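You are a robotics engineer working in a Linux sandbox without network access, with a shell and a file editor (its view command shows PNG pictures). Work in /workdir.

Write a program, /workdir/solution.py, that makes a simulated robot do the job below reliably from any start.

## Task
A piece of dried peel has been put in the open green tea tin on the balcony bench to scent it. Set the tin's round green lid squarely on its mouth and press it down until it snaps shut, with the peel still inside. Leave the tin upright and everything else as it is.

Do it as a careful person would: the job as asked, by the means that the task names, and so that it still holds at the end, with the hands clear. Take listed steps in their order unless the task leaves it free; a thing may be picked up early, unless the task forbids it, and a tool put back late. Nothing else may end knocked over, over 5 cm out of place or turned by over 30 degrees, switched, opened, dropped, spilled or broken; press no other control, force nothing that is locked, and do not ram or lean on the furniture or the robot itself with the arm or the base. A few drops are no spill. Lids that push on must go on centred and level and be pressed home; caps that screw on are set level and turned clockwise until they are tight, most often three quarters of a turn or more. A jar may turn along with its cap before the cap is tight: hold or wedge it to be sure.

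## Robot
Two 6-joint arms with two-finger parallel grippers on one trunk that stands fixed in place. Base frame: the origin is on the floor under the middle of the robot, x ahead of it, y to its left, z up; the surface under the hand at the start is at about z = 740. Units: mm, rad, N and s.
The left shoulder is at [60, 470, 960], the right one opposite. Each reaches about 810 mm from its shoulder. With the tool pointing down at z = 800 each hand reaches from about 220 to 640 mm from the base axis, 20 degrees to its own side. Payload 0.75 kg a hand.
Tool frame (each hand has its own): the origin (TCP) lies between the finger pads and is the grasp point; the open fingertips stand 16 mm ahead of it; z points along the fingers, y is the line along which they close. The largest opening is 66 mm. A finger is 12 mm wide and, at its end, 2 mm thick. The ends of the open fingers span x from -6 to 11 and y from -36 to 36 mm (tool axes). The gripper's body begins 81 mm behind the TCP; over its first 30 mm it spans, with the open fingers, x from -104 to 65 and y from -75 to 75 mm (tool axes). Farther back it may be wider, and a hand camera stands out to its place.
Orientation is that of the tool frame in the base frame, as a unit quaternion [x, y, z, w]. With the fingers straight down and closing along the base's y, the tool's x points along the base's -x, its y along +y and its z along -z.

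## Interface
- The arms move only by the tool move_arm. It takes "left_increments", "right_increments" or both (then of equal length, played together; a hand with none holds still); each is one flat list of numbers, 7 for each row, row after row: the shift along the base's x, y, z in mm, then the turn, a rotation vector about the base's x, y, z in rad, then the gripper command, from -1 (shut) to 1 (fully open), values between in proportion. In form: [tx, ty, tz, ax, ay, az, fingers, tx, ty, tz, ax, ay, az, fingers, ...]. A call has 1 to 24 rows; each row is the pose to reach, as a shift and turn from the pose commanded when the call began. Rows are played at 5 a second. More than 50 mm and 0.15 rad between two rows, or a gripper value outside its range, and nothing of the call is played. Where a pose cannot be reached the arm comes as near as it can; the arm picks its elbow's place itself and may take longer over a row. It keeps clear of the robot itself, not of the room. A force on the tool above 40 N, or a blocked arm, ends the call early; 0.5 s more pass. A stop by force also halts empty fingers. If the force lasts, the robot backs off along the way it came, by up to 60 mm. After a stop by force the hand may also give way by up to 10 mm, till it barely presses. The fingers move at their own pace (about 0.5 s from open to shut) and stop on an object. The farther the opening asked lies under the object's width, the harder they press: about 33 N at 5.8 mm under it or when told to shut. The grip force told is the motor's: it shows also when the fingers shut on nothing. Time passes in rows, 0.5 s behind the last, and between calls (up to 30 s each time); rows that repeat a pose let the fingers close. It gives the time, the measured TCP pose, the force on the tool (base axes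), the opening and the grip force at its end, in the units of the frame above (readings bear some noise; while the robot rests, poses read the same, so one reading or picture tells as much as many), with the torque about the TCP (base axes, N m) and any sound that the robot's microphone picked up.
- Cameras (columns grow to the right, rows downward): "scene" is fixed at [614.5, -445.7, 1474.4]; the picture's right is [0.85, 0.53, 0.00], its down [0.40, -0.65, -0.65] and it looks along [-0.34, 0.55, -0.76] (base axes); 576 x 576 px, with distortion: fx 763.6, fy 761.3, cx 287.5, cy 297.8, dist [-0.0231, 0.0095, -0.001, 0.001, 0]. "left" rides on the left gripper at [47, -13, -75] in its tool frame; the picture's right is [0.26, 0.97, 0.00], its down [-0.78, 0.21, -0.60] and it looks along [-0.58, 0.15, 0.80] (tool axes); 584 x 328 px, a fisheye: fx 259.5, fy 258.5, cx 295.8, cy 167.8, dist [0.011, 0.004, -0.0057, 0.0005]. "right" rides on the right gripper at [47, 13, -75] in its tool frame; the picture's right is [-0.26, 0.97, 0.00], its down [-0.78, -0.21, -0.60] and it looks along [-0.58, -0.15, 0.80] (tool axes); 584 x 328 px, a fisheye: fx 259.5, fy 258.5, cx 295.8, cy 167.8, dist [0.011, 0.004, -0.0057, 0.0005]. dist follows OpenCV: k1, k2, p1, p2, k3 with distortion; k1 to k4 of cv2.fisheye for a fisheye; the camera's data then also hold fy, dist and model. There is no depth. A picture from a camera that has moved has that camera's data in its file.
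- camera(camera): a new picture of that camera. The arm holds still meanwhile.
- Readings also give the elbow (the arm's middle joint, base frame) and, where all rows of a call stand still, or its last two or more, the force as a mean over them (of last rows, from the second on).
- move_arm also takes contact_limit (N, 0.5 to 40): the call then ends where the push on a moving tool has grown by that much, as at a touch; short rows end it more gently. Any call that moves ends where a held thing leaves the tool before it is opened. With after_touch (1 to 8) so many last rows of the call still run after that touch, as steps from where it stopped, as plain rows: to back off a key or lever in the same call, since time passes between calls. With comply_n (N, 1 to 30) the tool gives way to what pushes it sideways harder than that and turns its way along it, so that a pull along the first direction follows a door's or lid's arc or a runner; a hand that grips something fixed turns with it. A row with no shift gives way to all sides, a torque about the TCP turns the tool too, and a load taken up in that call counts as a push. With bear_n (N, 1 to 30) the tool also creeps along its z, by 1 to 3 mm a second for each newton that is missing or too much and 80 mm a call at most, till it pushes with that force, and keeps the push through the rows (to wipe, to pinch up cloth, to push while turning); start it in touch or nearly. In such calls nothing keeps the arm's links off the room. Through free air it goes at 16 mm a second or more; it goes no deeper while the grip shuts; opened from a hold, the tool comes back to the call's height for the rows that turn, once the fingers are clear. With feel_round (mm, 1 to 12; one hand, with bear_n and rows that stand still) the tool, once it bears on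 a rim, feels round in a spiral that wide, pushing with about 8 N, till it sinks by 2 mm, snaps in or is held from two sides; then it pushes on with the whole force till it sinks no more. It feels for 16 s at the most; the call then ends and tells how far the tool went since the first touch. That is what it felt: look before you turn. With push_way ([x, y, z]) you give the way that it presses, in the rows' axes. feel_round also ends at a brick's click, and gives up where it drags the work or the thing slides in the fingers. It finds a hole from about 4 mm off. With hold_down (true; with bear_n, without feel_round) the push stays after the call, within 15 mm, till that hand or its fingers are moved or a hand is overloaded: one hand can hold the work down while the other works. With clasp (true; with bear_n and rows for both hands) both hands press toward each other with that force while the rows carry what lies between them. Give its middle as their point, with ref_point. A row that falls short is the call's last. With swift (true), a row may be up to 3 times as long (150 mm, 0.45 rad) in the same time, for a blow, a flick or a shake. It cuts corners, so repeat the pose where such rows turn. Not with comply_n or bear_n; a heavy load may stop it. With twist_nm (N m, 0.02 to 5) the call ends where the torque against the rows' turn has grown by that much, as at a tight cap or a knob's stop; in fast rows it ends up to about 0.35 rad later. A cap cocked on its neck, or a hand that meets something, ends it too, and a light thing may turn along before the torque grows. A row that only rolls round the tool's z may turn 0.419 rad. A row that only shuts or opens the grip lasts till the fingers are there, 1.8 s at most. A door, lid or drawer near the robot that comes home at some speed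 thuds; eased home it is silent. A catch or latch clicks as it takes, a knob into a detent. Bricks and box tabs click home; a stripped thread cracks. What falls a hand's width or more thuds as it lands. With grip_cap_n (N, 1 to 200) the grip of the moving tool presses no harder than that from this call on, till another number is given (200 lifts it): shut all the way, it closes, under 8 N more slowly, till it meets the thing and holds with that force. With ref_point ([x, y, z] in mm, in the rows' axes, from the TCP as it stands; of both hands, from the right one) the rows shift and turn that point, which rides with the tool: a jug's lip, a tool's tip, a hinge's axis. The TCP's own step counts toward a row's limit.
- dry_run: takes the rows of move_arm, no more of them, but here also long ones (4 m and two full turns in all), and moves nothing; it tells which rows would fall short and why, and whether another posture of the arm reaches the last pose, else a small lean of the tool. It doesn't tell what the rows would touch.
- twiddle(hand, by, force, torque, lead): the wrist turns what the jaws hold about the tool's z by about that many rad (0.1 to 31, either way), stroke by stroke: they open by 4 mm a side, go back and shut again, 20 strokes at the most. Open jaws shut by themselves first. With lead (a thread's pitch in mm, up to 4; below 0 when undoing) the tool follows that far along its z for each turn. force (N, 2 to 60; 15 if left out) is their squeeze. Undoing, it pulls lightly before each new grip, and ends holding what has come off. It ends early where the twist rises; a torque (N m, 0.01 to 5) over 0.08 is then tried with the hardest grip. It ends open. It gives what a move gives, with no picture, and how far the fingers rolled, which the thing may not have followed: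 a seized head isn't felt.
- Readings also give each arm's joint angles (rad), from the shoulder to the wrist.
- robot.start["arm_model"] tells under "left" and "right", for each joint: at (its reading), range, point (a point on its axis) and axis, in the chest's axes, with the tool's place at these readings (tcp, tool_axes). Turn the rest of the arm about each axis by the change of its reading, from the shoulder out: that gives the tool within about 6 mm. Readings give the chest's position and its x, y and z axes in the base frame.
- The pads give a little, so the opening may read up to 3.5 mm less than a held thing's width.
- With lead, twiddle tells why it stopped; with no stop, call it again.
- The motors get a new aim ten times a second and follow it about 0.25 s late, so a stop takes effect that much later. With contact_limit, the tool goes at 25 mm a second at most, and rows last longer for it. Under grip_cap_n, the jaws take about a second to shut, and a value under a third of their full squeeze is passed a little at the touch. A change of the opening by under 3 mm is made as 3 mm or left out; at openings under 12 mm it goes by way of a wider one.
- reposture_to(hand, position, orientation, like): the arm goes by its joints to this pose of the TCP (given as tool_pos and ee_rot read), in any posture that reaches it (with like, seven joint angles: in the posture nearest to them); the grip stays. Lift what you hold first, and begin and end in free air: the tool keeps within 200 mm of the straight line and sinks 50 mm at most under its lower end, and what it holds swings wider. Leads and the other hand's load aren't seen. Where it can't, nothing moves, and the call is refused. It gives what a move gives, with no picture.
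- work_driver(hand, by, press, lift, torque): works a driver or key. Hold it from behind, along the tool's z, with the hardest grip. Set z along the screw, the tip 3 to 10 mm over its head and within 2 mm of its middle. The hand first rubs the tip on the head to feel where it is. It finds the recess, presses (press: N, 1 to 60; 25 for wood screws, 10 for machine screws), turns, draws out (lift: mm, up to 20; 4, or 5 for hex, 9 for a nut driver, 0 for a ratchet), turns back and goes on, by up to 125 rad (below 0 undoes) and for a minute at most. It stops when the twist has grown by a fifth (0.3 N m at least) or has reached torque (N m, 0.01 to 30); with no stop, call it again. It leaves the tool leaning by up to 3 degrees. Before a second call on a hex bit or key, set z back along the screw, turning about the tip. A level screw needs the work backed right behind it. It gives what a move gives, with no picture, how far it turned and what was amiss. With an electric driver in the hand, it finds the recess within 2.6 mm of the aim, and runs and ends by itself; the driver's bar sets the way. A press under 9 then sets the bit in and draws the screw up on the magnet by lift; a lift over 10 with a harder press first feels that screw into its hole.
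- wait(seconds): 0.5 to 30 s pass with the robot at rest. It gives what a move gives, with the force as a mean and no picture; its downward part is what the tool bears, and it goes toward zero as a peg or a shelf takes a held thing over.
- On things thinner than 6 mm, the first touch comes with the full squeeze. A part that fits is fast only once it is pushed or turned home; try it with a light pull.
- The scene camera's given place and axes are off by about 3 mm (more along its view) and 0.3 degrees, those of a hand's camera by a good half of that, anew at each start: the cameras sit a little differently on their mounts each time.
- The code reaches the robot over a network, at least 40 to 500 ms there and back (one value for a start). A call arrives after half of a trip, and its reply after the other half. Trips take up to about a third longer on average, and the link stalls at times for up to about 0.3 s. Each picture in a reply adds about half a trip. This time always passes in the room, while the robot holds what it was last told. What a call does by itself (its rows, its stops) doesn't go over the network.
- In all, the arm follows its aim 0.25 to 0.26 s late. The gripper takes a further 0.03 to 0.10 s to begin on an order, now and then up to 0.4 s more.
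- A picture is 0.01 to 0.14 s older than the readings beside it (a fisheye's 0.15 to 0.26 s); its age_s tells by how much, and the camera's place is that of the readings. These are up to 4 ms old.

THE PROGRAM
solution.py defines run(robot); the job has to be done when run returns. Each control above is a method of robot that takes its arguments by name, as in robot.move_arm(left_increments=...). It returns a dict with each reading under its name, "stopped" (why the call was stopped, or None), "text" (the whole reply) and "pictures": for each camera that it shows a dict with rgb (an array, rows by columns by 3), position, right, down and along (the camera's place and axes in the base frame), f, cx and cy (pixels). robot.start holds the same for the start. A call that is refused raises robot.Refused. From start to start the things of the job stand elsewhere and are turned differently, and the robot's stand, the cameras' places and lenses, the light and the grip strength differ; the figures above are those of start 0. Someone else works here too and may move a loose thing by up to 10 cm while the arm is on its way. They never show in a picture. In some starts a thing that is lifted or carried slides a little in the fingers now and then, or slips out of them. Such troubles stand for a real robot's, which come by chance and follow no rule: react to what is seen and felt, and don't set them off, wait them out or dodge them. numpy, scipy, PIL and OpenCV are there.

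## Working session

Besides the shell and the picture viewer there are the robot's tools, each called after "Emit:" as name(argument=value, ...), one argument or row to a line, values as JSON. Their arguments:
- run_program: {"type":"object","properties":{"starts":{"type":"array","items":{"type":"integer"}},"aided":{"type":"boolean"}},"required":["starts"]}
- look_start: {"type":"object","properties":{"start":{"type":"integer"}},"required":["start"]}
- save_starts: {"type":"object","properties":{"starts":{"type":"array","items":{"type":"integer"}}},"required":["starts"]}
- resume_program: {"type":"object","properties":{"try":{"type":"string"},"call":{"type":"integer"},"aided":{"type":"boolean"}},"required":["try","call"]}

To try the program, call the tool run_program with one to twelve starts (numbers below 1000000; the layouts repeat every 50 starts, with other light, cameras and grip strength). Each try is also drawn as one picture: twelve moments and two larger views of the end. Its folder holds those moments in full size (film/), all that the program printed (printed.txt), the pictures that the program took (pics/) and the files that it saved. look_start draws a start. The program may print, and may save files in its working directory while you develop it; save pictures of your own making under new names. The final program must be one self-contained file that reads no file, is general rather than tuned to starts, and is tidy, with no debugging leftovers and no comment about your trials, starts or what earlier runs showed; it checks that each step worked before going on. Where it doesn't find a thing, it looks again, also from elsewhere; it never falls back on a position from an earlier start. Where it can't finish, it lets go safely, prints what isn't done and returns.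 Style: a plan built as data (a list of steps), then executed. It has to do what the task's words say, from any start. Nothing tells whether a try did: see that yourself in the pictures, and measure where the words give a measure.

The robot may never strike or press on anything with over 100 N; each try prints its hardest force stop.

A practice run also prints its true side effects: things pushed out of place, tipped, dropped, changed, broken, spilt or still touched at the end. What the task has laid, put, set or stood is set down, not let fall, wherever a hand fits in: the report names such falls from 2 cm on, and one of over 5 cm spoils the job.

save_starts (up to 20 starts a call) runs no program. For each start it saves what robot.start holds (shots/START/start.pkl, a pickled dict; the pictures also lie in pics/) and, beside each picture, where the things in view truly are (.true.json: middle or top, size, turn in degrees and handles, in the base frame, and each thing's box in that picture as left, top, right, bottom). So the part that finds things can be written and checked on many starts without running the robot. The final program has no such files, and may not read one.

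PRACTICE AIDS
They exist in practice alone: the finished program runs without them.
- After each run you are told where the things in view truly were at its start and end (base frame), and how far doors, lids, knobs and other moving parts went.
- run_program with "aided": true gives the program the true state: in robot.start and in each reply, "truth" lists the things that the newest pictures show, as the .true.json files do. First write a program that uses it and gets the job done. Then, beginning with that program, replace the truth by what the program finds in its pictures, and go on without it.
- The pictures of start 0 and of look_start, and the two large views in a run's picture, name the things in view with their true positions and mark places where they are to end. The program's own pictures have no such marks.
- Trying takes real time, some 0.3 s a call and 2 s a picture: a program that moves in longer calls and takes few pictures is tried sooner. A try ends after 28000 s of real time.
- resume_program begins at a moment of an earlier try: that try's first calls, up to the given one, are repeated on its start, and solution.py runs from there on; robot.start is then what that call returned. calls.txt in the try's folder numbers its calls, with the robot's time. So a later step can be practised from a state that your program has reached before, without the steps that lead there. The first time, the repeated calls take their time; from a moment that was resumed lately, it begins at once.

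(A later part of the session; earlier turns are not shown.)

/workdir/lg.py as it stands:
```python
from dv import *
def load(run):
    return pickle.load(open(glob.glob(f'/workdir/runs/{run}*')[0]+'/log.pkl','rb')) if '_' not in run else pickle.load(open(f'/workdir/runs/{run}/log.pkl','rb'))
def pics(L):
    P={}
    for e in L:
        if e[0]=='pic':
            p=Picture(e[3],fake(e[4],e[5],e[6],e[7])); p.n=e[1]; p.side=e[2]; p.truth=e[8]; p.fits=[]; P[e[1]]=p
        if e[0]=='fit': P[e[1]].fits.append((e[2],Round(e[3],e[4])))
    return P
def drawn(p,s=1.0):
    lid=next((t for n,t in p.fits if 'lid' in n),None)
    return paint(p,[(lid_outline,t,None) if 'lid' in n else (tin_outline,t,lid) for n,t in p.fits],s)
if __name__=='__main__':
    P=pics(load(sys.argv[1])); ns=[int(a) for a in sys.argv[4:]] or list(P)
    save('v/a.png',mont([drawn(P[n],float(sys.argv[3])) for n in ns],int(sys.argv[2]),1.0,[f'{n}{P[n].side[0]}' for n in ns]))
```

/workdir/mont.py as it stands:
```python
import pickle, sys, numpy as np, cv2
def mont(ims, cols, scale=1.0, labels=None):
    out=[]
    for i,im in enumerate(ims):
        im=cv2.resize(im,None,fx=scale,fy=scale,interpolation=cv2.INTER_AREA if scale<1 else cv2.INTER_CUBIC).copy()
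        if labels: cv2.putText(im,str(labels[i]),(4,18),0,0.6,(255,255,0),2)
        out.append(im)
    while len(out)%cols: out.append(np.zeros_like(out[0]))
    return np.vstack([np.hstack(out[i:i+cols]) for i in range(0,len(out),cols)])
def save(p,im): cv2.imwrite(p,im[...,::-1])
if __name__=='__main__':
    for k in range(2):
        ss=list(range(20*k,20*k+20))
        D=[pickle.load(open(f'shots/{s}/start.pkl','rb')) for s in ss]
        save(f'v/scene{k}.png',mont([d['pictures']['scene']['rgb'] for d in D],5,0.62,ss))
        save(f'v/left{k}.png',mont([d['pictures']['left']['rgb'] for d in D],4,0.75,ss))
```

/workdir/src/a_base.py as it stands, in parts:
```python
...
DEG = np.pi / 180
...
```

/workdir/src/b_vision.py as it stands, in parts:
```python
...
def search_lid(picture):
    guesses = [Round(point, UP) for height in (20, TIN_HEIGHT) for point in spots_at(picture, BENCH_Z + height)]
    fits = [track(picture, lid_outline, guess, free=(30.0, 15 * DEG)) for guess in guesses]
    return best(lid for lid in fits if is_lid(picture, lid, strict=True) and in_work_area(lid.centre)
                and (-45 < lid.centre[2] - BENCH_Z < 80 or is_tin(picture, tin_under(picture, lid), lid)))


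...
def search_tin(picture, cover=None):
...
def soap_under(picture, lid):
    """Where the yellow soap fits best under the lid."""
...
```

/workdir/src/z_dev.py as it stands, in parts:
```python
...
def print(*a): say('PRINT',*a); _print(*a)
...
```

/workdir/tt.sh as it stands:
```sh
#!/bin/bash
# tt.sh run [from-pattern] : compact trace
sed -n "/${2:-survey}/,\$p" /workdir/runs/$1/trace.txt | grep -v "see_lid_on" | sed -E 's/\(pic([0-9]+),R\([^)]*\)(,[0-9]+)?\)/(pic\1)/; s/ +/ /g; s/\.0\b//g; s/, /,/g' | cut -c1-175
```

```bash
cd /workdir && ./tt.sh 018_start5 take_posts; echo ------; ./tt.sh 018_start12 | head -60
```

```text
> take_posts call 43
 take_posts () None t=79 lid [517,-29,870]/10 tin [530,-34,803]/0
> centre call 45
 see_lid (pic47) R([526.4 -36.3 867.5] ax[-9.2 3.4] s0.97 v1.00) t=81 lid [517,-29,870]/10 tin [530,-34,803]/0
 see_tin (pic47) R([538.6 -39.5 865.9] ax[-1.4 2.2] s0.99 v0.50) t=81 lid [517,-29,870]/10 tin [530,-34,803]/0
 see_lid (pic48) R([518.5 -26.8 859.5] ax[-9.3 5.1] s0.94 v0.83) t=81 lid [517,-29,870]/10 tin [530,-34,803]/0
 see_tin (pic48) R([535.3 -28.5 852.4] ax[0.1 3.4] s0.89 v0.60) t=81 lid [517,-29,870]/10 tin [530,-34,803]/0
 measure_seat () ([-13. 3.9 3.2],[-8.9 1.8]) t=81 lid [517,-29,870]/10 tin [530,-34,803]/0
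> nudge call 48
> hover call 48
 see_lid (pic50) R([521.7 -31.7 863.2] ax[-9.4 5.2] s0.91 v0.64) t=85 lid [517,-29,870]/10 tin [530,-34,803]/0
 see_lid (pic52) R([521.3 -31. 863.5] ax[-9.3 5.1] s0.91 v0.65) t=87 lid [517,-29,870]/10 tin [530,-34,803]/0
 hover () t=87 lid [517,-29,870]/10 tin [530,-34,803]/0
 nudge ([-13. 3.9 3.2],[-8.9 1.8]) None t=100 lid [534,-30,870]/7 tin [530,-34,803]/0
 see_lid (pic60) R([544.8 -38. 867.1] ax[4.9 5.3] s0.98 v1.00) t=102 lid [534,-30,870]/7 tin [530,-34,803]/0
 see_tin (pic60) R([539.2 -39.3 866.2] ax[-1. 2.2] s0.95 v0.67) t=102 lid [534,-30,870]/7 tin [530,-34,803]/0
 see_lid (pic61) R([536.7 -25.8 857.7] ax[4. 5.9] s0.92 v1.00) t=102 lid [534,-30,870]/7 tin [530,-34,803]/0
 see_tin (pic61) R([537.1 -27.4 850.8] ax[0.7 3.7] s0.90 v0.69) t=102 lid [534,-30,870]/7 tin [530,-34,803]/0
 measure_seat () ([3. 3.5 2.9],[4.6 2.9]) t=102 lid [534,-30,870]/7 tin [530,-34,803]/0
> nudge call 61
> hover call 61
 see_lid (pic63) R([538. -33.1 863.6] ax[3.5 7.3] s0.96 v0.78) t=106 lid [534,-30,870]/7 tin [530,-34,803]/0
 see_lid (pic65) R([537.8 -31.9 863.6] ax[4.1 7.8] s0.90 v0.74) t=108 lid [534,-30,870]/7 tin [530,-34,803]/0
 hover () t=108 lid [534,-30,870]/7 tin [530,-34,803]/0
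 X nudge ([3. 3.5 2.9],[4.6 2.9]) Setback('the right hand cannot reach [588. 6. 896.]') t=108 lid [534,-30,870]/7 tin [530,-34,803]/0
 X centre () Setback('the right hand cannot reach [588. 6. 896.]') t=108 lid [534,-30,870]/7 tin [530,-34,803]/0
PRINT Setback: the right hand cannot reach [588. 6. 896.].
> withdraw call 65
 withdraw () None t=111 lid [534,-30,870]/7 tin [530,-34,803]/0
> survey call 67
 survey () on the tin t=131 lid [534,-30,870]/7 tin [530,-34,803]/0
 R([548.7 -43.6 864.5] ax[-1.1 1.7] s1.00 v0.67) R([540.6 -32.2 847.5] ax[4.2 7.3] s1.00 v1.00) Soap([-38. 38.],172,0.30) [(array([-1. ,-1.3,-0. ]),0.9),(array([-1.7,0.5,-1.1]
> take_posts call 80
 take_posts () None t=145 lid [534,-30,870]/7 tin [530,-34,803]/0
> centre call 82
 see_lid (pic84) R([543.1 -37.5 867.6] ax[5.5 5.4] s1.00 v1.00) t=146 lid [534,-30,870]/7 tin [530,-34,803]/0
 see_tin (pic84) R([536.7 -37.8 867.9] ax[-1.2 2.4] s0.93 v0.66) t=146 lid [534,-30,870]/7 tin [530,-34,803]/0
 see_lid (pic85) R([533.7 -29.3 859.2] ax[4.1 6.6] s0.94 v0.78) t=146 lid [534,-30,870]/7 tin [530,-34,803]/0
 see_tin (pic85) R([537.5 -26.9 847.6] ax[0.9 4.1] s0.93 v0.70) t=146 lid [534,-30,870]/7 tin [530,-34,803]/0
 measure_seat () ([3.4 2.8 2.9],[4.6 3.4]) t=146 lid [534,-30,870]/7 tin [530,-34,803]/0
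> nudge call 85
> hover call 85
 see_lid (pic87) R([537.4 -33.6 863.1] ax[3.4 7.2] s0.96 v0.77) t=150 lid [534,-30,870]/7 tin [530,-34,803]/0
 see_lid (pic89) R([537.3 -32.5 863.4] ax[4.6 7.8] s0.87 v0.81) t=152 lid [534,-30,870]/7 tin [530,-34,803]/0
 hover () t=152 lid [534,-30,870]/7 tin [530,-34,803]/0
 X nudge ([3.4 2.8 2.9],[4.6 3.4]) Setback('the right hand cannot reach [589. 3. 895.]') t=152 lid [534,-30,870]/7 tin [530,-34,803]/0
 X centre () Setback('the right hand cannot reach [589. 3. 895.]') t=152 lid [534,-30,870]/7 tin [530,-34,803]/0
PRINT Setback: the right hand cannot reach [589. 3. 895.].
> withdraw call 89
 withdraw () None t=156 lid [534,-30,870]/7 tin [530,-34,803]/0
> survey call 91
 survey () on the tin t=176 lid [534,-30,870]/7 tin [530,-34,803]/0
 R([548.1 -42.4 864.4] ax[-1.2 1.8] s0.96 v0.68) R([539.8 -33.1 849. ] ax[4.2 8. ] s1.00 v1.00) Soap([-38. 36.5],172,0.32) [(array([-1. ,-0.6,0.4]),0.98),(array([-1.7,0.5,-1.1
> take_posts call 104
 take_posts () None t=189 lid [534,-30,870]/7 tin [530,-34,803]/0
> centre call 106
 see_lid (pic108) R([543.7 -37. 867.1] ax[5.4 5.2] s0.99 v1.00) t=191 lid [534,-30,870]/7 tin [530,-34,803]/0
 see_tin (pic108) R([538.6 -38.4 866.1] ax[-1.1 2.2] s0.97 v0.66) t=191 lid [534,-30,870]/7 tin [530,-34,803]/0
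 see_lid (pic109) R([534. -29.2 858.9] ax[4.1 6.4] s0.93 v0.79) t=191 lid [534,-30,870]/7 tin [530,-34,803]/0
 see_tin (pic109) R([535.8 -28.2 850. ] ax[0.7 3.9] s0.90 v0.68) t=191 lid [534,-30,870]/7 tin [530,-34,803]/0
 measure_seat () ([3.4 2.7 2.7],[4.7 3.1]) t=191 lid [534,-30,870]/7 tin [530,-34,803]/0
> nudge call 109
> hover call 109
 see_lid (pic111) R([536.9 -33.6 863.4] ax[3.6 7.2] s0.99 v0.81) t=194 lid [534,-30,870]/7 tin [530,-34,803]/0
 see_lid (pic113) R([537.5 -32.4 863.6] ax[4.7 7.7] s0.85 v0.82) t=196 lid [534,-30,870]/7 tin [530,-34,803]/0
 hover () t=196 lid [534,-30,870]/7 tin [530,-34,803]/0
 X nudge ([3.4 2.7 2.7],[4.7 3.1]) Setback('the right hand cannot reach [590. 2. 896.]') t=196 lid [534,-30,870]/7 tin [530,-34,803]/0
 X centre () Setback('the right hand cannot reach [590. 2. 896.]') t=196 lid [534,-30,870]/7 tin [530,-34,803]/0
PRINT Setback: the right hand cannot reach [590. 2. 896.].
> withdraw call 113
 withdraw () None t=200 lid [534,-30,870]/7 tin [530,-34,803]/0
> survey call 115
 survey () on the tin t=220 lid [534,-30,870]/7 tin [530,-34,803]/0
 R([548. -42.3 864.7] ax[-1.2 1.9] s0.95 v0.68) R([540.4 -33.3 848.6] ax[4.4 7.6] s1.00 v1.00) Soap([-38. 35.],170,0.32) [(array([-1. ,-0.6,0.4]),0.98),(array([-1.7,0.5,-1.1])
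> take_posts call 128
 take_posts () None t=233 lid [534,-30,870]/7 tin [530,-34,803]/0
> centre call 130
 see_lid (pic132) R([543.5 -36.4 867.3] ax[5.5 5.2] s1.00 v1.00) t=235 lid [534,-30,870]/7 tin [530,-34,803]/0
 see_tin (pic132) R([538.4 -38. 866.3] ax[-1.1 2.2] s0.96 v0.66) t=235 lid [534,-30,870]/7 tin [530,-34,803]/0
 see_lid (pic133) R([533.6 -29.7 859.2] ax[4.3 6.4] s0.88 v0.79) t=235 lid [534,-30,870]/7 tin [530,-34,803]/0
 see_tin (pic133) R([535.3 -28.4 850.2] ax[0.5 3.8] s0.92 v0.69) t=235 lid [534,-30,870]/7 tin [530,-34,803]/0
 measure_seat () ([3.8 2.4 2.5],[5. 3.2]) t=235 lid [534,-30,870]/7 tin [530,-34,803]/0
> nudge call 133
> hover call 133
 see_lid (pic135) R([537. -33.5 863.3] ax[3.4 7.5] s0.98 v0.80) t=239 lid [534,-30,870]/7 tin [530,-34,803]/0
 see_lid (pic137) R([537.3 -32.3 863.1] ax[4.7 7.8] s0.86 v0.85) t=241 lid [534,-30,870]/7 tin [530,-34,803]/0
 hover () t=241 lid [534,-30,870]/7 tin [530,-34,803]/0
 X nudge ([3.8 2.4 2.5],[5. 3.2]) Setback('the right hand cannot reach [592. -0. 896.]') t=241 lid [534,-30,870]/7 tin [530,-34,803]/0
 X centre () Setback('the right hand cannot reach [592. -0. 896.]') t=241 lid [534,-30,870]/7 tin [530,-34,803]/0
PRINT Setback: the right hand cannot reach [592. -0. 896.].
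> withdraw call 137
 withdraw () None t=245 lid [534,-30,870]/7 tin [530,-34,803]/0
> survey call 139
 survey () on the tin t=264 lid [534,-30,870]/7 tin [530,-34,803]/0
 R([547.3 -41.7 865.8] ax[-1.3 1.9] s0.99 v0.68) R([540. -33.2 848. ] ax[4.3 7.7] s1.00 v1.00) Soap([-38. 38.],172,0.32) [(array([-1. ,-0.6,0.4]),0.98),(array([-1.7,0.5,-1.1])
> take_posts call 152
 take_posts () None t=278 lid [534,-30,870]/7 tin [530,-34,803]/0
> centre call 154
 see_lid (pic156) R([543.2 -36.8 867.2] ax[5. 5.2] s0.97 v1.00) t=280 lid [534,-30,870]/7 tin [530,-34,803]/0
 see_tin (pic156) R([539.4 -39.3 865.2] ax[-0.9 2.1] s1.00 v0.65) t=280 lid [534,-30,870]/7 tin [530,-34,803]/0
 see_lid (pic157) R([534.2 -29.5 858.9] ax[4.1 6.3] s0.90 v0.80) t=280 lid [534,-30,870]/7 tin [530,-34,803]/0
 see_tin (pic157) R([536.8 -27.6 848.7] ax[0.8 4.1] s0.92 v0.69) t=280 lid [534,-30,870]/7 tin [530,-34,803]/0
 measure_seat () ([3.5 2.5 2.7],[4.5 3.1]) t=280 lid [534,-30,870]/7 tin [530,-34,803]/0
> nudge call 157
> hover call 157
 see_lid (pic159) R([537.1 -33.6 863.4] ax[3.5 7.2] s0.96 v0.77) t=284 lid [534,-30,870]/7 tin [530,-34,803]/0
 see_lid (pic161) R([537.7 -32.6 863.4] ax[4.6 7.7] s0.85 v0.85) t=285 lid [534,-30,870]/7 tin [530,-34,803]/0
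 hover () t=285 lid [534,-30,870]/7 tin [530,-34,803]/0
 X nudge ([3.5 2.5 2.7],[4.5 3.1]) Setback('the right hand cannot reach [591. 1. 896.]') t=285 lid [534,-30,870]/7 tin [530,-34,803]/0
 X centre () Setback('the right hand cannot reach [591. 1. 896.]') t=285 lid [534,-30,870]/7 tin [530,-34,803]/0
PRINT Setback: the right hand cannot reach [591. 1. 896.].
> withdraw call 161
 withdraw () None t=289 lid [534,-30,870]/7 tin [530,-34,803]/0
> survey call 163
 survey () on the tin t=309 lid [534,-30,870]/7 tin [530,-34,803]/0
 R([546.4 -41. 866.9] ax[-1.4 2.1] s0.96 v0.68) R([551.9 -39.6 867.9] ax[4.7 6.6] s1.00 v1.00) Soap([-38. 36.5],172,0.32) [(array([-1. ,-0.6,0.4]),0.98),(array([-1.7,0.5,-1.1]
> take_posts call 176
 take_posts () None t=323 lid [534,-30,870]/7 tin [530,-34,803]/0
> centre call 178
 see_lid (pic180) R([544.8 -38.1 866.3] ax[5.2 5.7] s0.97 v1.00) t=324 lid [534,-30,870]/7 tin [530,-34,803]/0
 see_tin (pic180) R([540.3 -40. 864.1] ax[-0.7 1.8] s0.96 v0.67) t=324 lid [534,-30,870]/7 tin [530,-34,803]/0
 see_lid (pic181) R([535. -28.1 857.9] ax[3.9 6.3] s0.91 v0.82) t=324 lid [534,-30,870]/7 tin [530,-34,803]/0
 see_tin (pic181) R([536.3 -28.2 849.6] ax[0.7 3.9] s0.92 v0.68) t=324 lid [534,-30,870]/7 tin [530,-34,803]/0
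 measure_seat () ([2.9 2.9 3.1],[4.5 3.3]) t=324 lid [534,-30,870]/7 tin [530,-34,803]/0
> nudge call 181
> hover call 181
 see_lid (pic183) R([537.3 -33.1 863.3] ax[3.2 7.3] s0.98 v0.80) t=328 lid [534,-30,870]/7 tin [530,-34,803]/0
 see_lid (pic185) R([537.5 -32.4 863.6] ax[4.5 7.7] s0.88 v0.80) t=330 lid [534,-30,870]/7 tin [530,-34,803]/0
 hover () t=330 lid [534,-30,870]/7 tin [530,-34,803]/0
 X nudge ([2.9 2.9 3.1],[4.5 3.3]) Setback('the right hand cannot reach [588. 5. 896.]') t=330 lid [534,-30,870]/7 tin [530,-34,803]/0
 X centre () Setback('the right hand cannot reach [588. 5. 896.]') t=330 lid [534,-30,870]/7 tin [530,-34,803]/0
PRINT Setback: the right hand cannot reach [588. 5. 896.].
> withdraw call 185
 withdraw () None t=334 lid [534,-30,870]/7 tin [530,-34,803]/0
> survey call 187
 survey () on the tin t=353 lid [534,-30,870]/7 tin [530,-34,803]/0
 R([549.1 -43. 863.6] ax[-1.1 1.8] s0.98 v0.68) R([539.5 -32.4 848.1] ax[4.3 8. ] s1.00 v1.00) Soap([-38. 36.5],172,0.31) [(array([-1. ,-0.6,0.4]),0.98),(array([-1.7,0.5,-1.1]
> take_posts call 200
 take_posts () None t=366 lid [534,-30,870]/7 tin [530,-34,803]/0
> centre call 202
 see_lid (pic204) R([543. -36.5 867.6] ax[5.3 5. ] s0.98 v1.00) t=368 lid [534,-30,870]/7 tin [530,-34,803]/0
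 see_tin (pic204) R([538.8 -38.9 866. ] ax[-1.1 2.1] s0.98 v0.66) t=368 lid [534,-30,870]/7 tin [530,-34,803]/0
 see_lid (pic205) R([534.2 -28.9 858.4] ax[4. 6.5] s0.96 v0.78) t=368 lid [534,-30,870]/7 tin [530,-34,803]/0
 see_tin (pic205) R([533.7 -30. 852.7] ax[0.2 3.5] s0.89 v0.66) t=368 lid [534,-30,870]/7 tin [530,-34,803]/0
 measure_seat () ([3.5 2.9 2.4],[4.8 3.2]) t=368 lid [534,-30,870]/7 tin [530,-34,803]/0
> nudge call 205
> hover call 205
 see_lid (pic207) R([537.4 -33.7 863.1] ax[3.4 7.1] s0.98 v0.81) t=372 lid [534,-30,870]/7 tin [530,-34,803]/0
 see_lid (pic209) R([537.8 -32.4 862.5] ax[4.6 7.6] s0.89 v0.85) t=374 lid [534,-30,870]/7 tin [530,-34,803]/0
 hover () t=374 lid [534,-30,870]/7 tin [530,-34,803]/0
 X nudge ([3.5 2.9 2.4],[4.8 3.2]) Setback('the right hand cannot reach [590. 2. 895.]') t=374 lid [534,-30,870]/7 tin [530,-34,803]/0
 X centre () Setback('the right hand cannot reach [590. 2. 895.]') t=374 lid [534,-30,870]/7 tin [530,-34,803]/0
PRINT Setback: the right hand cannot reach [590. 2. 895.].
> withdraw call 209
 withdraw () None t=377 lid [534,-30,870]/7 tin [530,-34,803]/0
PRINT Not done: centre the lid on the mouth; press the lid until it snaps; see that the lid sits square.
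PRINT END t=377 lid [534,-30,870]/7 tin [530,-34,803]/0 cpu 157 nudges 8 surveys 7
------
> survey call None
 survey () on the soap t=3 lid [460,80,777]/0 tin [480,-137,803]/0
 R([ 503.6 -142.6 865.9] ax[-4. -0.5] s0.93 v0.98) R([431.3 91.8 756.8] ax[ 9.6 -3.4] s1.00 v1.00) Soap([1.5 0. ],92,0.88) [(array([ 1.7,-1.5,-0.3]),0.82),(array([ 0.1,-1.9,-2
> pinch call 4
 pinch_way () (left,-0.09) t=3 lid [460,80,777]/0 tin [480,-137,803]/0
 see_lid (pic8) R([464.3 46.2 778.8] ax[-2.7 0.7] s1.00 v0.54) t=21 lid [460,80,777]/0 tin [480,-137,803]/0
 X pinch () Setback('the lid has been moved') t=21 lid [460,80,777]/0 tin [480,-137,803]/0
PRINT Setback: the lid has been moved.
> withdraw call 8
 withdraw () None t=26 lid [460,80,777]/0 tin [480,-137,803]/0
> survey call 10
 survey () on the soap t=32 lid [460,80,777]/0 tin [480,-137,803]/0
 R([ 505.6 -141.6 866.3] ax[-3.8 -0.4] s0.97 v0.88) R([430.4 92.3 756.5] ax[ 9.4 -3. ] s1.00 v1.00) Soap([1.5 0. ],92,0.87) [(array([ 0.3,-1.3,-0.2]),0.88),(array([ 1. ,-2.2,-
> pinch call 14
 pinch_way () (left,-0.09) t=32 lid [460,80,777]/0 tin [480,-137,803]/0
 see_lid (pic18) R([462.8 45.7 779.7] ax[-2.6 1.1] s1.00 v0.54) t=48 lid [460,80,777]/0 tin [480,-137,803]/0
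 X pinch () Setback('the lid has been moved') t=48 lid [460,80,777]/0 tin [480,-137,803]/0
PRINT Setback: the lid has been moved.
> withdraw call 18
 withdraw () None t=54 lid [460,80,777]/0 tin [480,-137,803]/0
> survey call 20
 survey () on the soap t=59 lid [460,80,777]/0 tin [480,-137,803]/0
 R([ 503.7 -141.9 866.8] ax[-4. -0.4] s0.98 v0.90) R([430.5 92.4 756.1] ax[ 9.3 -3.8] s1.00 v1.00) Soap([0. 0.],90,0.91) [(array([ 1. ,-1.2,-0.3]),0.92),(array([ 1. ,-2.2,-2.5
> pinch call 24
 pinch_way () (left,-0.09) t=59 lid [460,80,777]/0 tin [480,-137,803]/0
 see_lid (pic28) R([469.9 46.2 775.7] ax[-3.6 0.7] s1.00 v0.51) t=77 lid [460,80,777]/0 tin [480,-137,803]/0
 X pinch () Setback('the lid has been moved') t=77 lid [460,80,777]/0 tin [480,-137,803]/0
PRINT Setback: the lid has been moved.
> withdraw call 28
 withdraw () None t=82 lid [460,80,777]/0 tin [480,-137,803]/0
> survey call 30
 survey () on the soap t=88 lid [460,80,777]/0 tin [480,-137,803]/0
 R([ 505.6 -143.5 864.6] ax[-3.6 -0.6] s0.98 v0.84) R([430.4 92.2 756.6] ax[ 9.4 -3.5] s1.00 v1.00) Soap([1.5 0. ],92,0.88) [(array([ 1. ,-1.2,-0.3]),0.92),(array([ 1. ,-2.2,-
> pinch call 34
 pinch_way () (left,-0.09) t=88 lid [460,80,777]/0 tin [480,-137,803]/0
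 see_lid (pic38) R([466.3 45.8 778. ] ax[-3. 1.] s1.00 v0.53) t=104 lid [460,80,777]/0 tin [480,-137,803]/0
 X pinch () Setback('the lid has been moved') t=104 lid [460,80,777]/0 tin [480,-137,803]/0
PRINT Setback: the lid has been moved.
> withdraw call 38
 withdraw () None t=110 lid [460,80,777]/0 tin [480,-137,803]/0
> survey call 40
 survey () on the soap t=115 lid [460,80,777]/0 tin [480,-137,803]/0
 R([ 504.2 -141.8 866.6] ax[-3.8 -0.3] s0.97 v0.82) R([430.3 92.4 756.4] ax[ 9.5 -3.6] s1.00 v1.00) Soap([1.5 0. ],92,0.89) [(array([ 1. ,-1.2,-0.3]),0.92),(array([ 1. ,-2.2,-
> pinch call 44
 pinch_way () (left,-0.09) t=115 lid [460,80,777]/0 tin [480,-137,803]/0
 see_lid (pic48) R([467.1 46.3 777.5] ax[-3.3 0.6] s1.00 v0.53) t=132 lid [460,80,777]/0 tin [480,-137,803]/0
 X pinch () Setback('the lid has been moved') t=132 lid [460,80,777]/0 tin [480,-137,803]/0
PRINT Setback: the lid has been moved.
> withdraw call 48
 withdraw () None t=137 lid [460,80,777]/0 tin [480,-137,803]/0
> survey call 50
 X survey () Setback('the robot refused a call (it found no way there; nothing moved)') t=137 lid [460,80,777]/0 tin [480,-137,803]/0
PRINT Setback: the robot refused a call (it found no way there; nothing moved).
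> withdraw call 50
 withdraw () None t=137 lid [460,80,777]/0 tin [480,-137,803]/0
> survey call 50
 survey () on the soap t=143 lid [460,80,777]/0 tin [480,-137,803]/0
 R([ 505.4 -143. 865.5] ax[-3.7 -0.6] s0.98 v0.88) R([430.3 92.3 756.4] ax[ 9.3 -3.3] s1.00 v1.00) Soap([1.5 0. ],92,0.89) [(array([ 1. ,-1.2,-0.3]),0.92),(array([ 1. ,-2.2,-2
> pinch call 54
 pinch_way () (left,-0.09) t=143 lid [460,80,777]/0 tin [480,-137,803]/0
```

```bash
cd /workdir && for s in 1 4 6 10 11 14; do echo == $s; ./tt.sh 018_start$s take_posts | grep -E "measure_seat|nudge|press |snap" | grep -v "^ nudge"; done; cat dv.py; cat t_bear.py
```

```text
== 1
 measure_seat () ([-20.8 5.6 2.4],[-10.8 1.6]) t=65 lid [459,-29,869]/11 tin [480,-35,803]/0
> nudge call 40
 measure_seat () ([ 0.6 -0.2 0.4],[ 0.3 -0.2]) t=88 lid [480,-35,867]/0 tin [480,-35,803]/0
> press call 53
 !! 66 None snap
 press () None t=109 lid [480,-35,866]/0 tin [480,-35,803]/0
 measure_seat () ([ 0. -0.3 -0.7],[ 0.1 -0.4]) t=111 lid [480,-35,866]/0 tin [480,-35,803]/0
PRINT The lid is snapped shut on the tin.
PRINT END t=116 lid [480,-35,866]/0 tin [480,-35,803]/0 cpu 16 nudges 1 surveys 1
== 4
 measure_seat () ([-22.5 2.7 2.8],[-10.5 0.1]) t=72 lid [457,-228,869]/11 tin [480,-229,803]/0
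> nudge call 41
 measure_seat () ([0.5 0. 0.8],[ 0.3 -0.5]) t=99 lid [481,-229,867]/0 tin [480,-229,803]/0
> press call 57
 !! 70 None snap
 press () None t=120 lid [480,-230,866]/0 tin [480,-230,803]/0
 measure_seat () ([-0.2 0.3 -0.4],[-0.2 -1. ]) t=122 lid [480,-230,866]/0 tin [480,-230,803]/0
PRINT The lid is snapped shut on the tin.
PRINT END t=127 lid [480,-230,866]/0 tin [480,-230,803]/0 cpu 15 nudges 1 surveys 1
== 6
 measure_seat () ([-16.6 0.8 3.3],[-10.3 -0.3]) t=65 lid [463,-74,870]/10 tin [480,-75,803]/0
> nudge call 40
 measure_seat () ([-0.4 -0.2 1.1],[-0.2 -0.6]) t=86 lid [480,-75,867]/0 tin [480,-75,803]/0
> press call 53
 !! 66 None snap
 press () None t=107 lid [480,-75,866]/0 tin [480,-75,803]/0
 measure_seat () ([-0.4 -0.3 0.1],[-0.4 -0.9]) t=109 lid [480,-75,866]/0 tin [480,-75,803]/0
PRINT The lid is snapped shut on the tin.
PRINT END t=113 lid [480,-75,866]/0 tin [480,-75,803]/0 cpu 16 nudges 1 surveys 1
== 10
 measure_seat () ([-17.1 -1. 3. ],[-9.8 -0.8]) t=87 lid [512,-155,870]/10 tin [530,-155,803]/0
> nudge call 43
 measure_seat () ([ 6.4 -4. 3.2],[ 6.9 -3.8]) t=117 lid [537,-160,870]/8 tin [530,-155,803]/0
> nudge call 57
 measure_seat () ([-0.4 0. 0.8],[ 0.4 -0.4]) t=147 lid [530,-155,867]/0 tin [530,-155,803]/0
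> press call 70
 !! 82 None snap
 press () None t=174 lid [529,-155,866]/0 tin [529,-155,803]/0
 measure_seat () ([-0.2 -0.1 -0.1],[-0. -0.6]) t=176 lid [529,-155,866]/0 tin [529,-155,803]/0
PRINT The lid is snapped shut on the tin.
PRINT END t=183 lid [529,-155,866]/0 tin [529,-155,803]/0 cpu 16 nudges 2 surveys 1
== 11
 measure_seat () ([-19.6 -1.4 2.4],[-10.3 -1.5]) t=70 lid [460,-198,869]/11 tin [480,-196,803]/0
> nudge call 43
 measure_seat () ([2. 0.1 3.1],[ 5. -0.5]) t=95 lid [483,-195,870]/4 tin [481,-195,803]/0
> nudge call 59
 measure_seat () ([-0.1 0.1 0.7],[ 0.5 -0.3]) t=118 lid [481,-195,867]/0 tin [481,-195,803]/0
> press call 74
 !! 85 None snap
 press () None t=135 lid [481,-195,866]/0 tin [481,-195,803]/0
 measure_seat () ([-0.4 -0.2 -0.2],[-0.3 -0.6]) t=137 lid [481,-195,866]/0 tin [481,-195,803]/0
PRINT The lid is snapped shut on the tin.
PRINT END t=141 lid [481,-195,866]/0 tin [481,-195,803]/0 cpu 15 nudges 2 surveys 1
== 14
 measure_seat () ([-23.8 2.9 0.7],[-11.9 1.2]) t=83 lid [505,10,869]/12 tin [530,7,803]/0
> nudge call 50
 measure_seat () ([ 0. -0.5 0.2],[ 0.4 -0.3]) t=112 lid [530,7,867]/0 tin [530,7,803]/0
> press call 70
 !! 84 None snap
 press () None t=133 lid [529,8,866]/0 tin [529,8,803]/0
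 measure_seat () ([-0.2 -0.1 -0.5],[ 0.1 -0.4]) t=135 lid [529,8,866]/0 tin [529,8,803]/0
PRINT The lid is snapped shut on the tin.
PRINT END t=139 lid [529,8,866]/0 tin [529,8,803]/0 cpu 30 nudges 1 surveys 1
import types,pickle,glob,json,sys,numpy as np,cv2
from mont import mont,save
np.set_printoptions(precision=1,suppress=True,linewidth=200)
SRC=''.join(open(f).read() for f in sorted(glob.glob('/workdir/src/[a-y]_*.py')))
exec(compile(SRC,'main','exec'),globals())
def tr(o,name): return next((t for t in o or [] if t['name']==name),None)
def fake(p,R,gap,shift=None): return types.SimpleNamespace(p=np.array(p),R=R,gap=gap,camera_shift=np.zeros(3) if shift is None else shift)
def starts(n=40):
    for s in range(n):
        d=pickle.load(open(f'/workdir/shots/{s}/start.pkl','rb')); T=[]
        for c in ('scene','left','right'): T+=json.load(open(f'/workdir/shots/{s}/pics/000_{c}.true.json'))['things']
        for side in ('left','right'):
            yield s,side,Picture(d['pictures'][side],fake(d[side+'_tool_pos'],Rotation.from_quat(d[side+'_ee_rot']).as_matrix(),66)),T
def paint(p,items,s=1.5):
    im=cv2.resize(p.data['rgb'],None,fx=s,fy=s,interpolation=cv2.INTER_CUBIC)
    for outline,th,cover in items:
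        pts,pix,n,ft,_=trace(p,outline,th,cover)
        if not len(pts): continue
        g,c=find_edges(p,pix,n,ft,2)
        for (u,v),ok in zip(pix,(np.abs(g)<1.2)&(c>.3)): cv2.circle(im,(int(round((u+.5)*s-.5)),int(round((v+.5)*s-.5))),1,(0,0,255) if ok else (255,0,0),-1)
    return im
from lg import *
class RB: pass
def replay(run):
    L=load(run); calls=[e for e in L if e[0]=='call']
    d=pickle.load(open(f"shots/{int(run.split('start')[1])%50}/start.pkl",'rb')) if 0 else None
    rb=RB(); rb.start=calls[0][4]; arms={s:Arm(rb,s) for s in ('left','right')}
    out=[]
    for e in calls:
        n,k,kw,r=e[1:5]
        for s,a in arms.items():
            if k=='reposture_to' and kw['hand']==s: a.aim=(np.array(kw['position']),Rotation.from_quat(kw['orientation']).as_matrix())
            elif k=='move_arm' and s+'_increments' in kw:
                row=np.array(kw[s+'_increments'][-7:]); a.aim=(a.aim[0]+row[:3],turn(row[3:6])@a.aim[1])
            else: a.read(r); continue
            a.read(r)
            if r['stopped']: a.aim=(a.p,a.R)
            out.append((n,s,a.nearest(*a.aim,a.q),a.nearest(a.p,a.R,a.q),a.p,a.aim[0],a.force,a,e[5],r))
    return out
if __name__=='__main__':
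    for run,lo,hi in (('016_start0',62,67),('016_start3',60,66)):
        for n,s,qa,q,p,pa,F,a,T,r in replay(run):
            if lo<=n<=hi:
                if n==lo: q0=q; print('q',np.round(q,2).tolist(),'pitch',np.degrees(np.arcsin(-a.chain(q)[3][2,2])))
                J=np.array([a.chain(q+1e-4*e)[2]-a.chain(q)[2] for e in np.eye(6)])/1e-4
                print(n,s,'aim-q-lead',(qa-q-a.lead(q,np.zeros(6)))*1e3,'dq',(q-q0)*1e3,'p',p,'aim',pa,'F',F)
        print(J.T)
```

```bash
cd /workdir && cat > /tmp/t7.py <<'E'
import sys; sys.path.insert(0,'/workdir')
from lg import *
# soap fit from the first pinch look; survey errors by arm
for run in sorted(glob.glob('/workdir/runs/01[78]_*')):
    run=run.split('/')[-1]
    P=pics(load(run)); ns=sorted(P)
    out=[]
    for n in ns[:2]:
        p=P[n]; l=search_lid(p); t=search_tin(p,l); T=p.truth
        tl=np.array(T['lid']['centre']) if 'lid' in T else None; tt=np.array(T['green tea tin']['centre'])+[0,0,63.5] if 'green tea tin' in T else None
        out.append(f"{p.side[0]} lid {None if l is None or tl is None else np.round(l.centre-tl).astype(int)} tin {None if t is None or tt is None else np.round(t.centre-tt).astype(int)}")
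    n=next(n for n in ns if any(f=='see_lid' for f,_ in P[n].fits)); p=P[n]; l=p.fits[0][1]; s=soap_under(p,l)
    print(run,' | '.join(out),'|| own',p.side[0],np.round(l.centre-p.truth['lid']['centre']).astype(int),'soap',s.middle[:2],round(s.yaw/DEG),round(s.merit,2))
E
python /tmp/t7.py
```

```text
017_start1 l lid [ 15   7 -12] tin [ 15   0 -15] | r lid [-12   5 -26] tin [ -3   3 -24] || own l [  5 -18  -6] soap [3. 0.] 86 0.82
017_start10 l lid None tin [  0 -52   4] | r lid [11 25  0] tin [16 18 -1] || own l [ 2 26  6] soap [ 3.  -1.5] 92 0.84
017_start11 l lid [12 -4 -5] tin [  6 -14  -9] | r lid [ 17  -1 -16] tin [  9 -10 -10] || own r [ 1 11 -7] soap [ 3.  -1.5] 90 0.88
017_start12 l lid [33  3 -3] tin [23 -5 -1] | r lid [-30  12 -19] tin [-20   1 -31] || own l [  1 -34   4] soap [3.  1.5] 86 0.87
017_start13 l lid [  5  11 -24] tin [ 10  -2 -30] | r lid [ 9 24 -2] tin [16 17 -5] || own r [  2 -11   3] soap [6.5 0. ] 86 0.68
017_start2 l lid [ -1  -5 -10] tin [ -1 -18 -17] | r lid [-18  22 -15] tin [ -6  12 -24] || own l [ 7  7 -5] soap [3.  1.5] 90 0.93
017_start4 l lid [-13 -23 -10] tin [-24 -35  -7] | r lid [ 8 17 -6] tin [  1   3 -19] || own r [  2 -14  -8] soap [1.5 1.5] 84 0.84
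017_start5 l lid [13 -1 -5] tin None | r lid [  1   0 -29] tin [  3   1 -19] || own l [6 0 0] soap [ 1.5 -1.5] 90 0.91Traceback (most recent call last):
  File "/tmp/t7.py", line 12, in <module>
    n=next(n for n in ns if any(f=='see_lid' for f,_ in P[n].fits)); p=P[n]; l=p.fits[0][1]; s=soap_under(p,l)
StopIteration
```

```bash
cd /workdir && python lg.py 018_start12 2 1.0 3 4 8 2>&1 | tail -3
```

```text
(no output)
```

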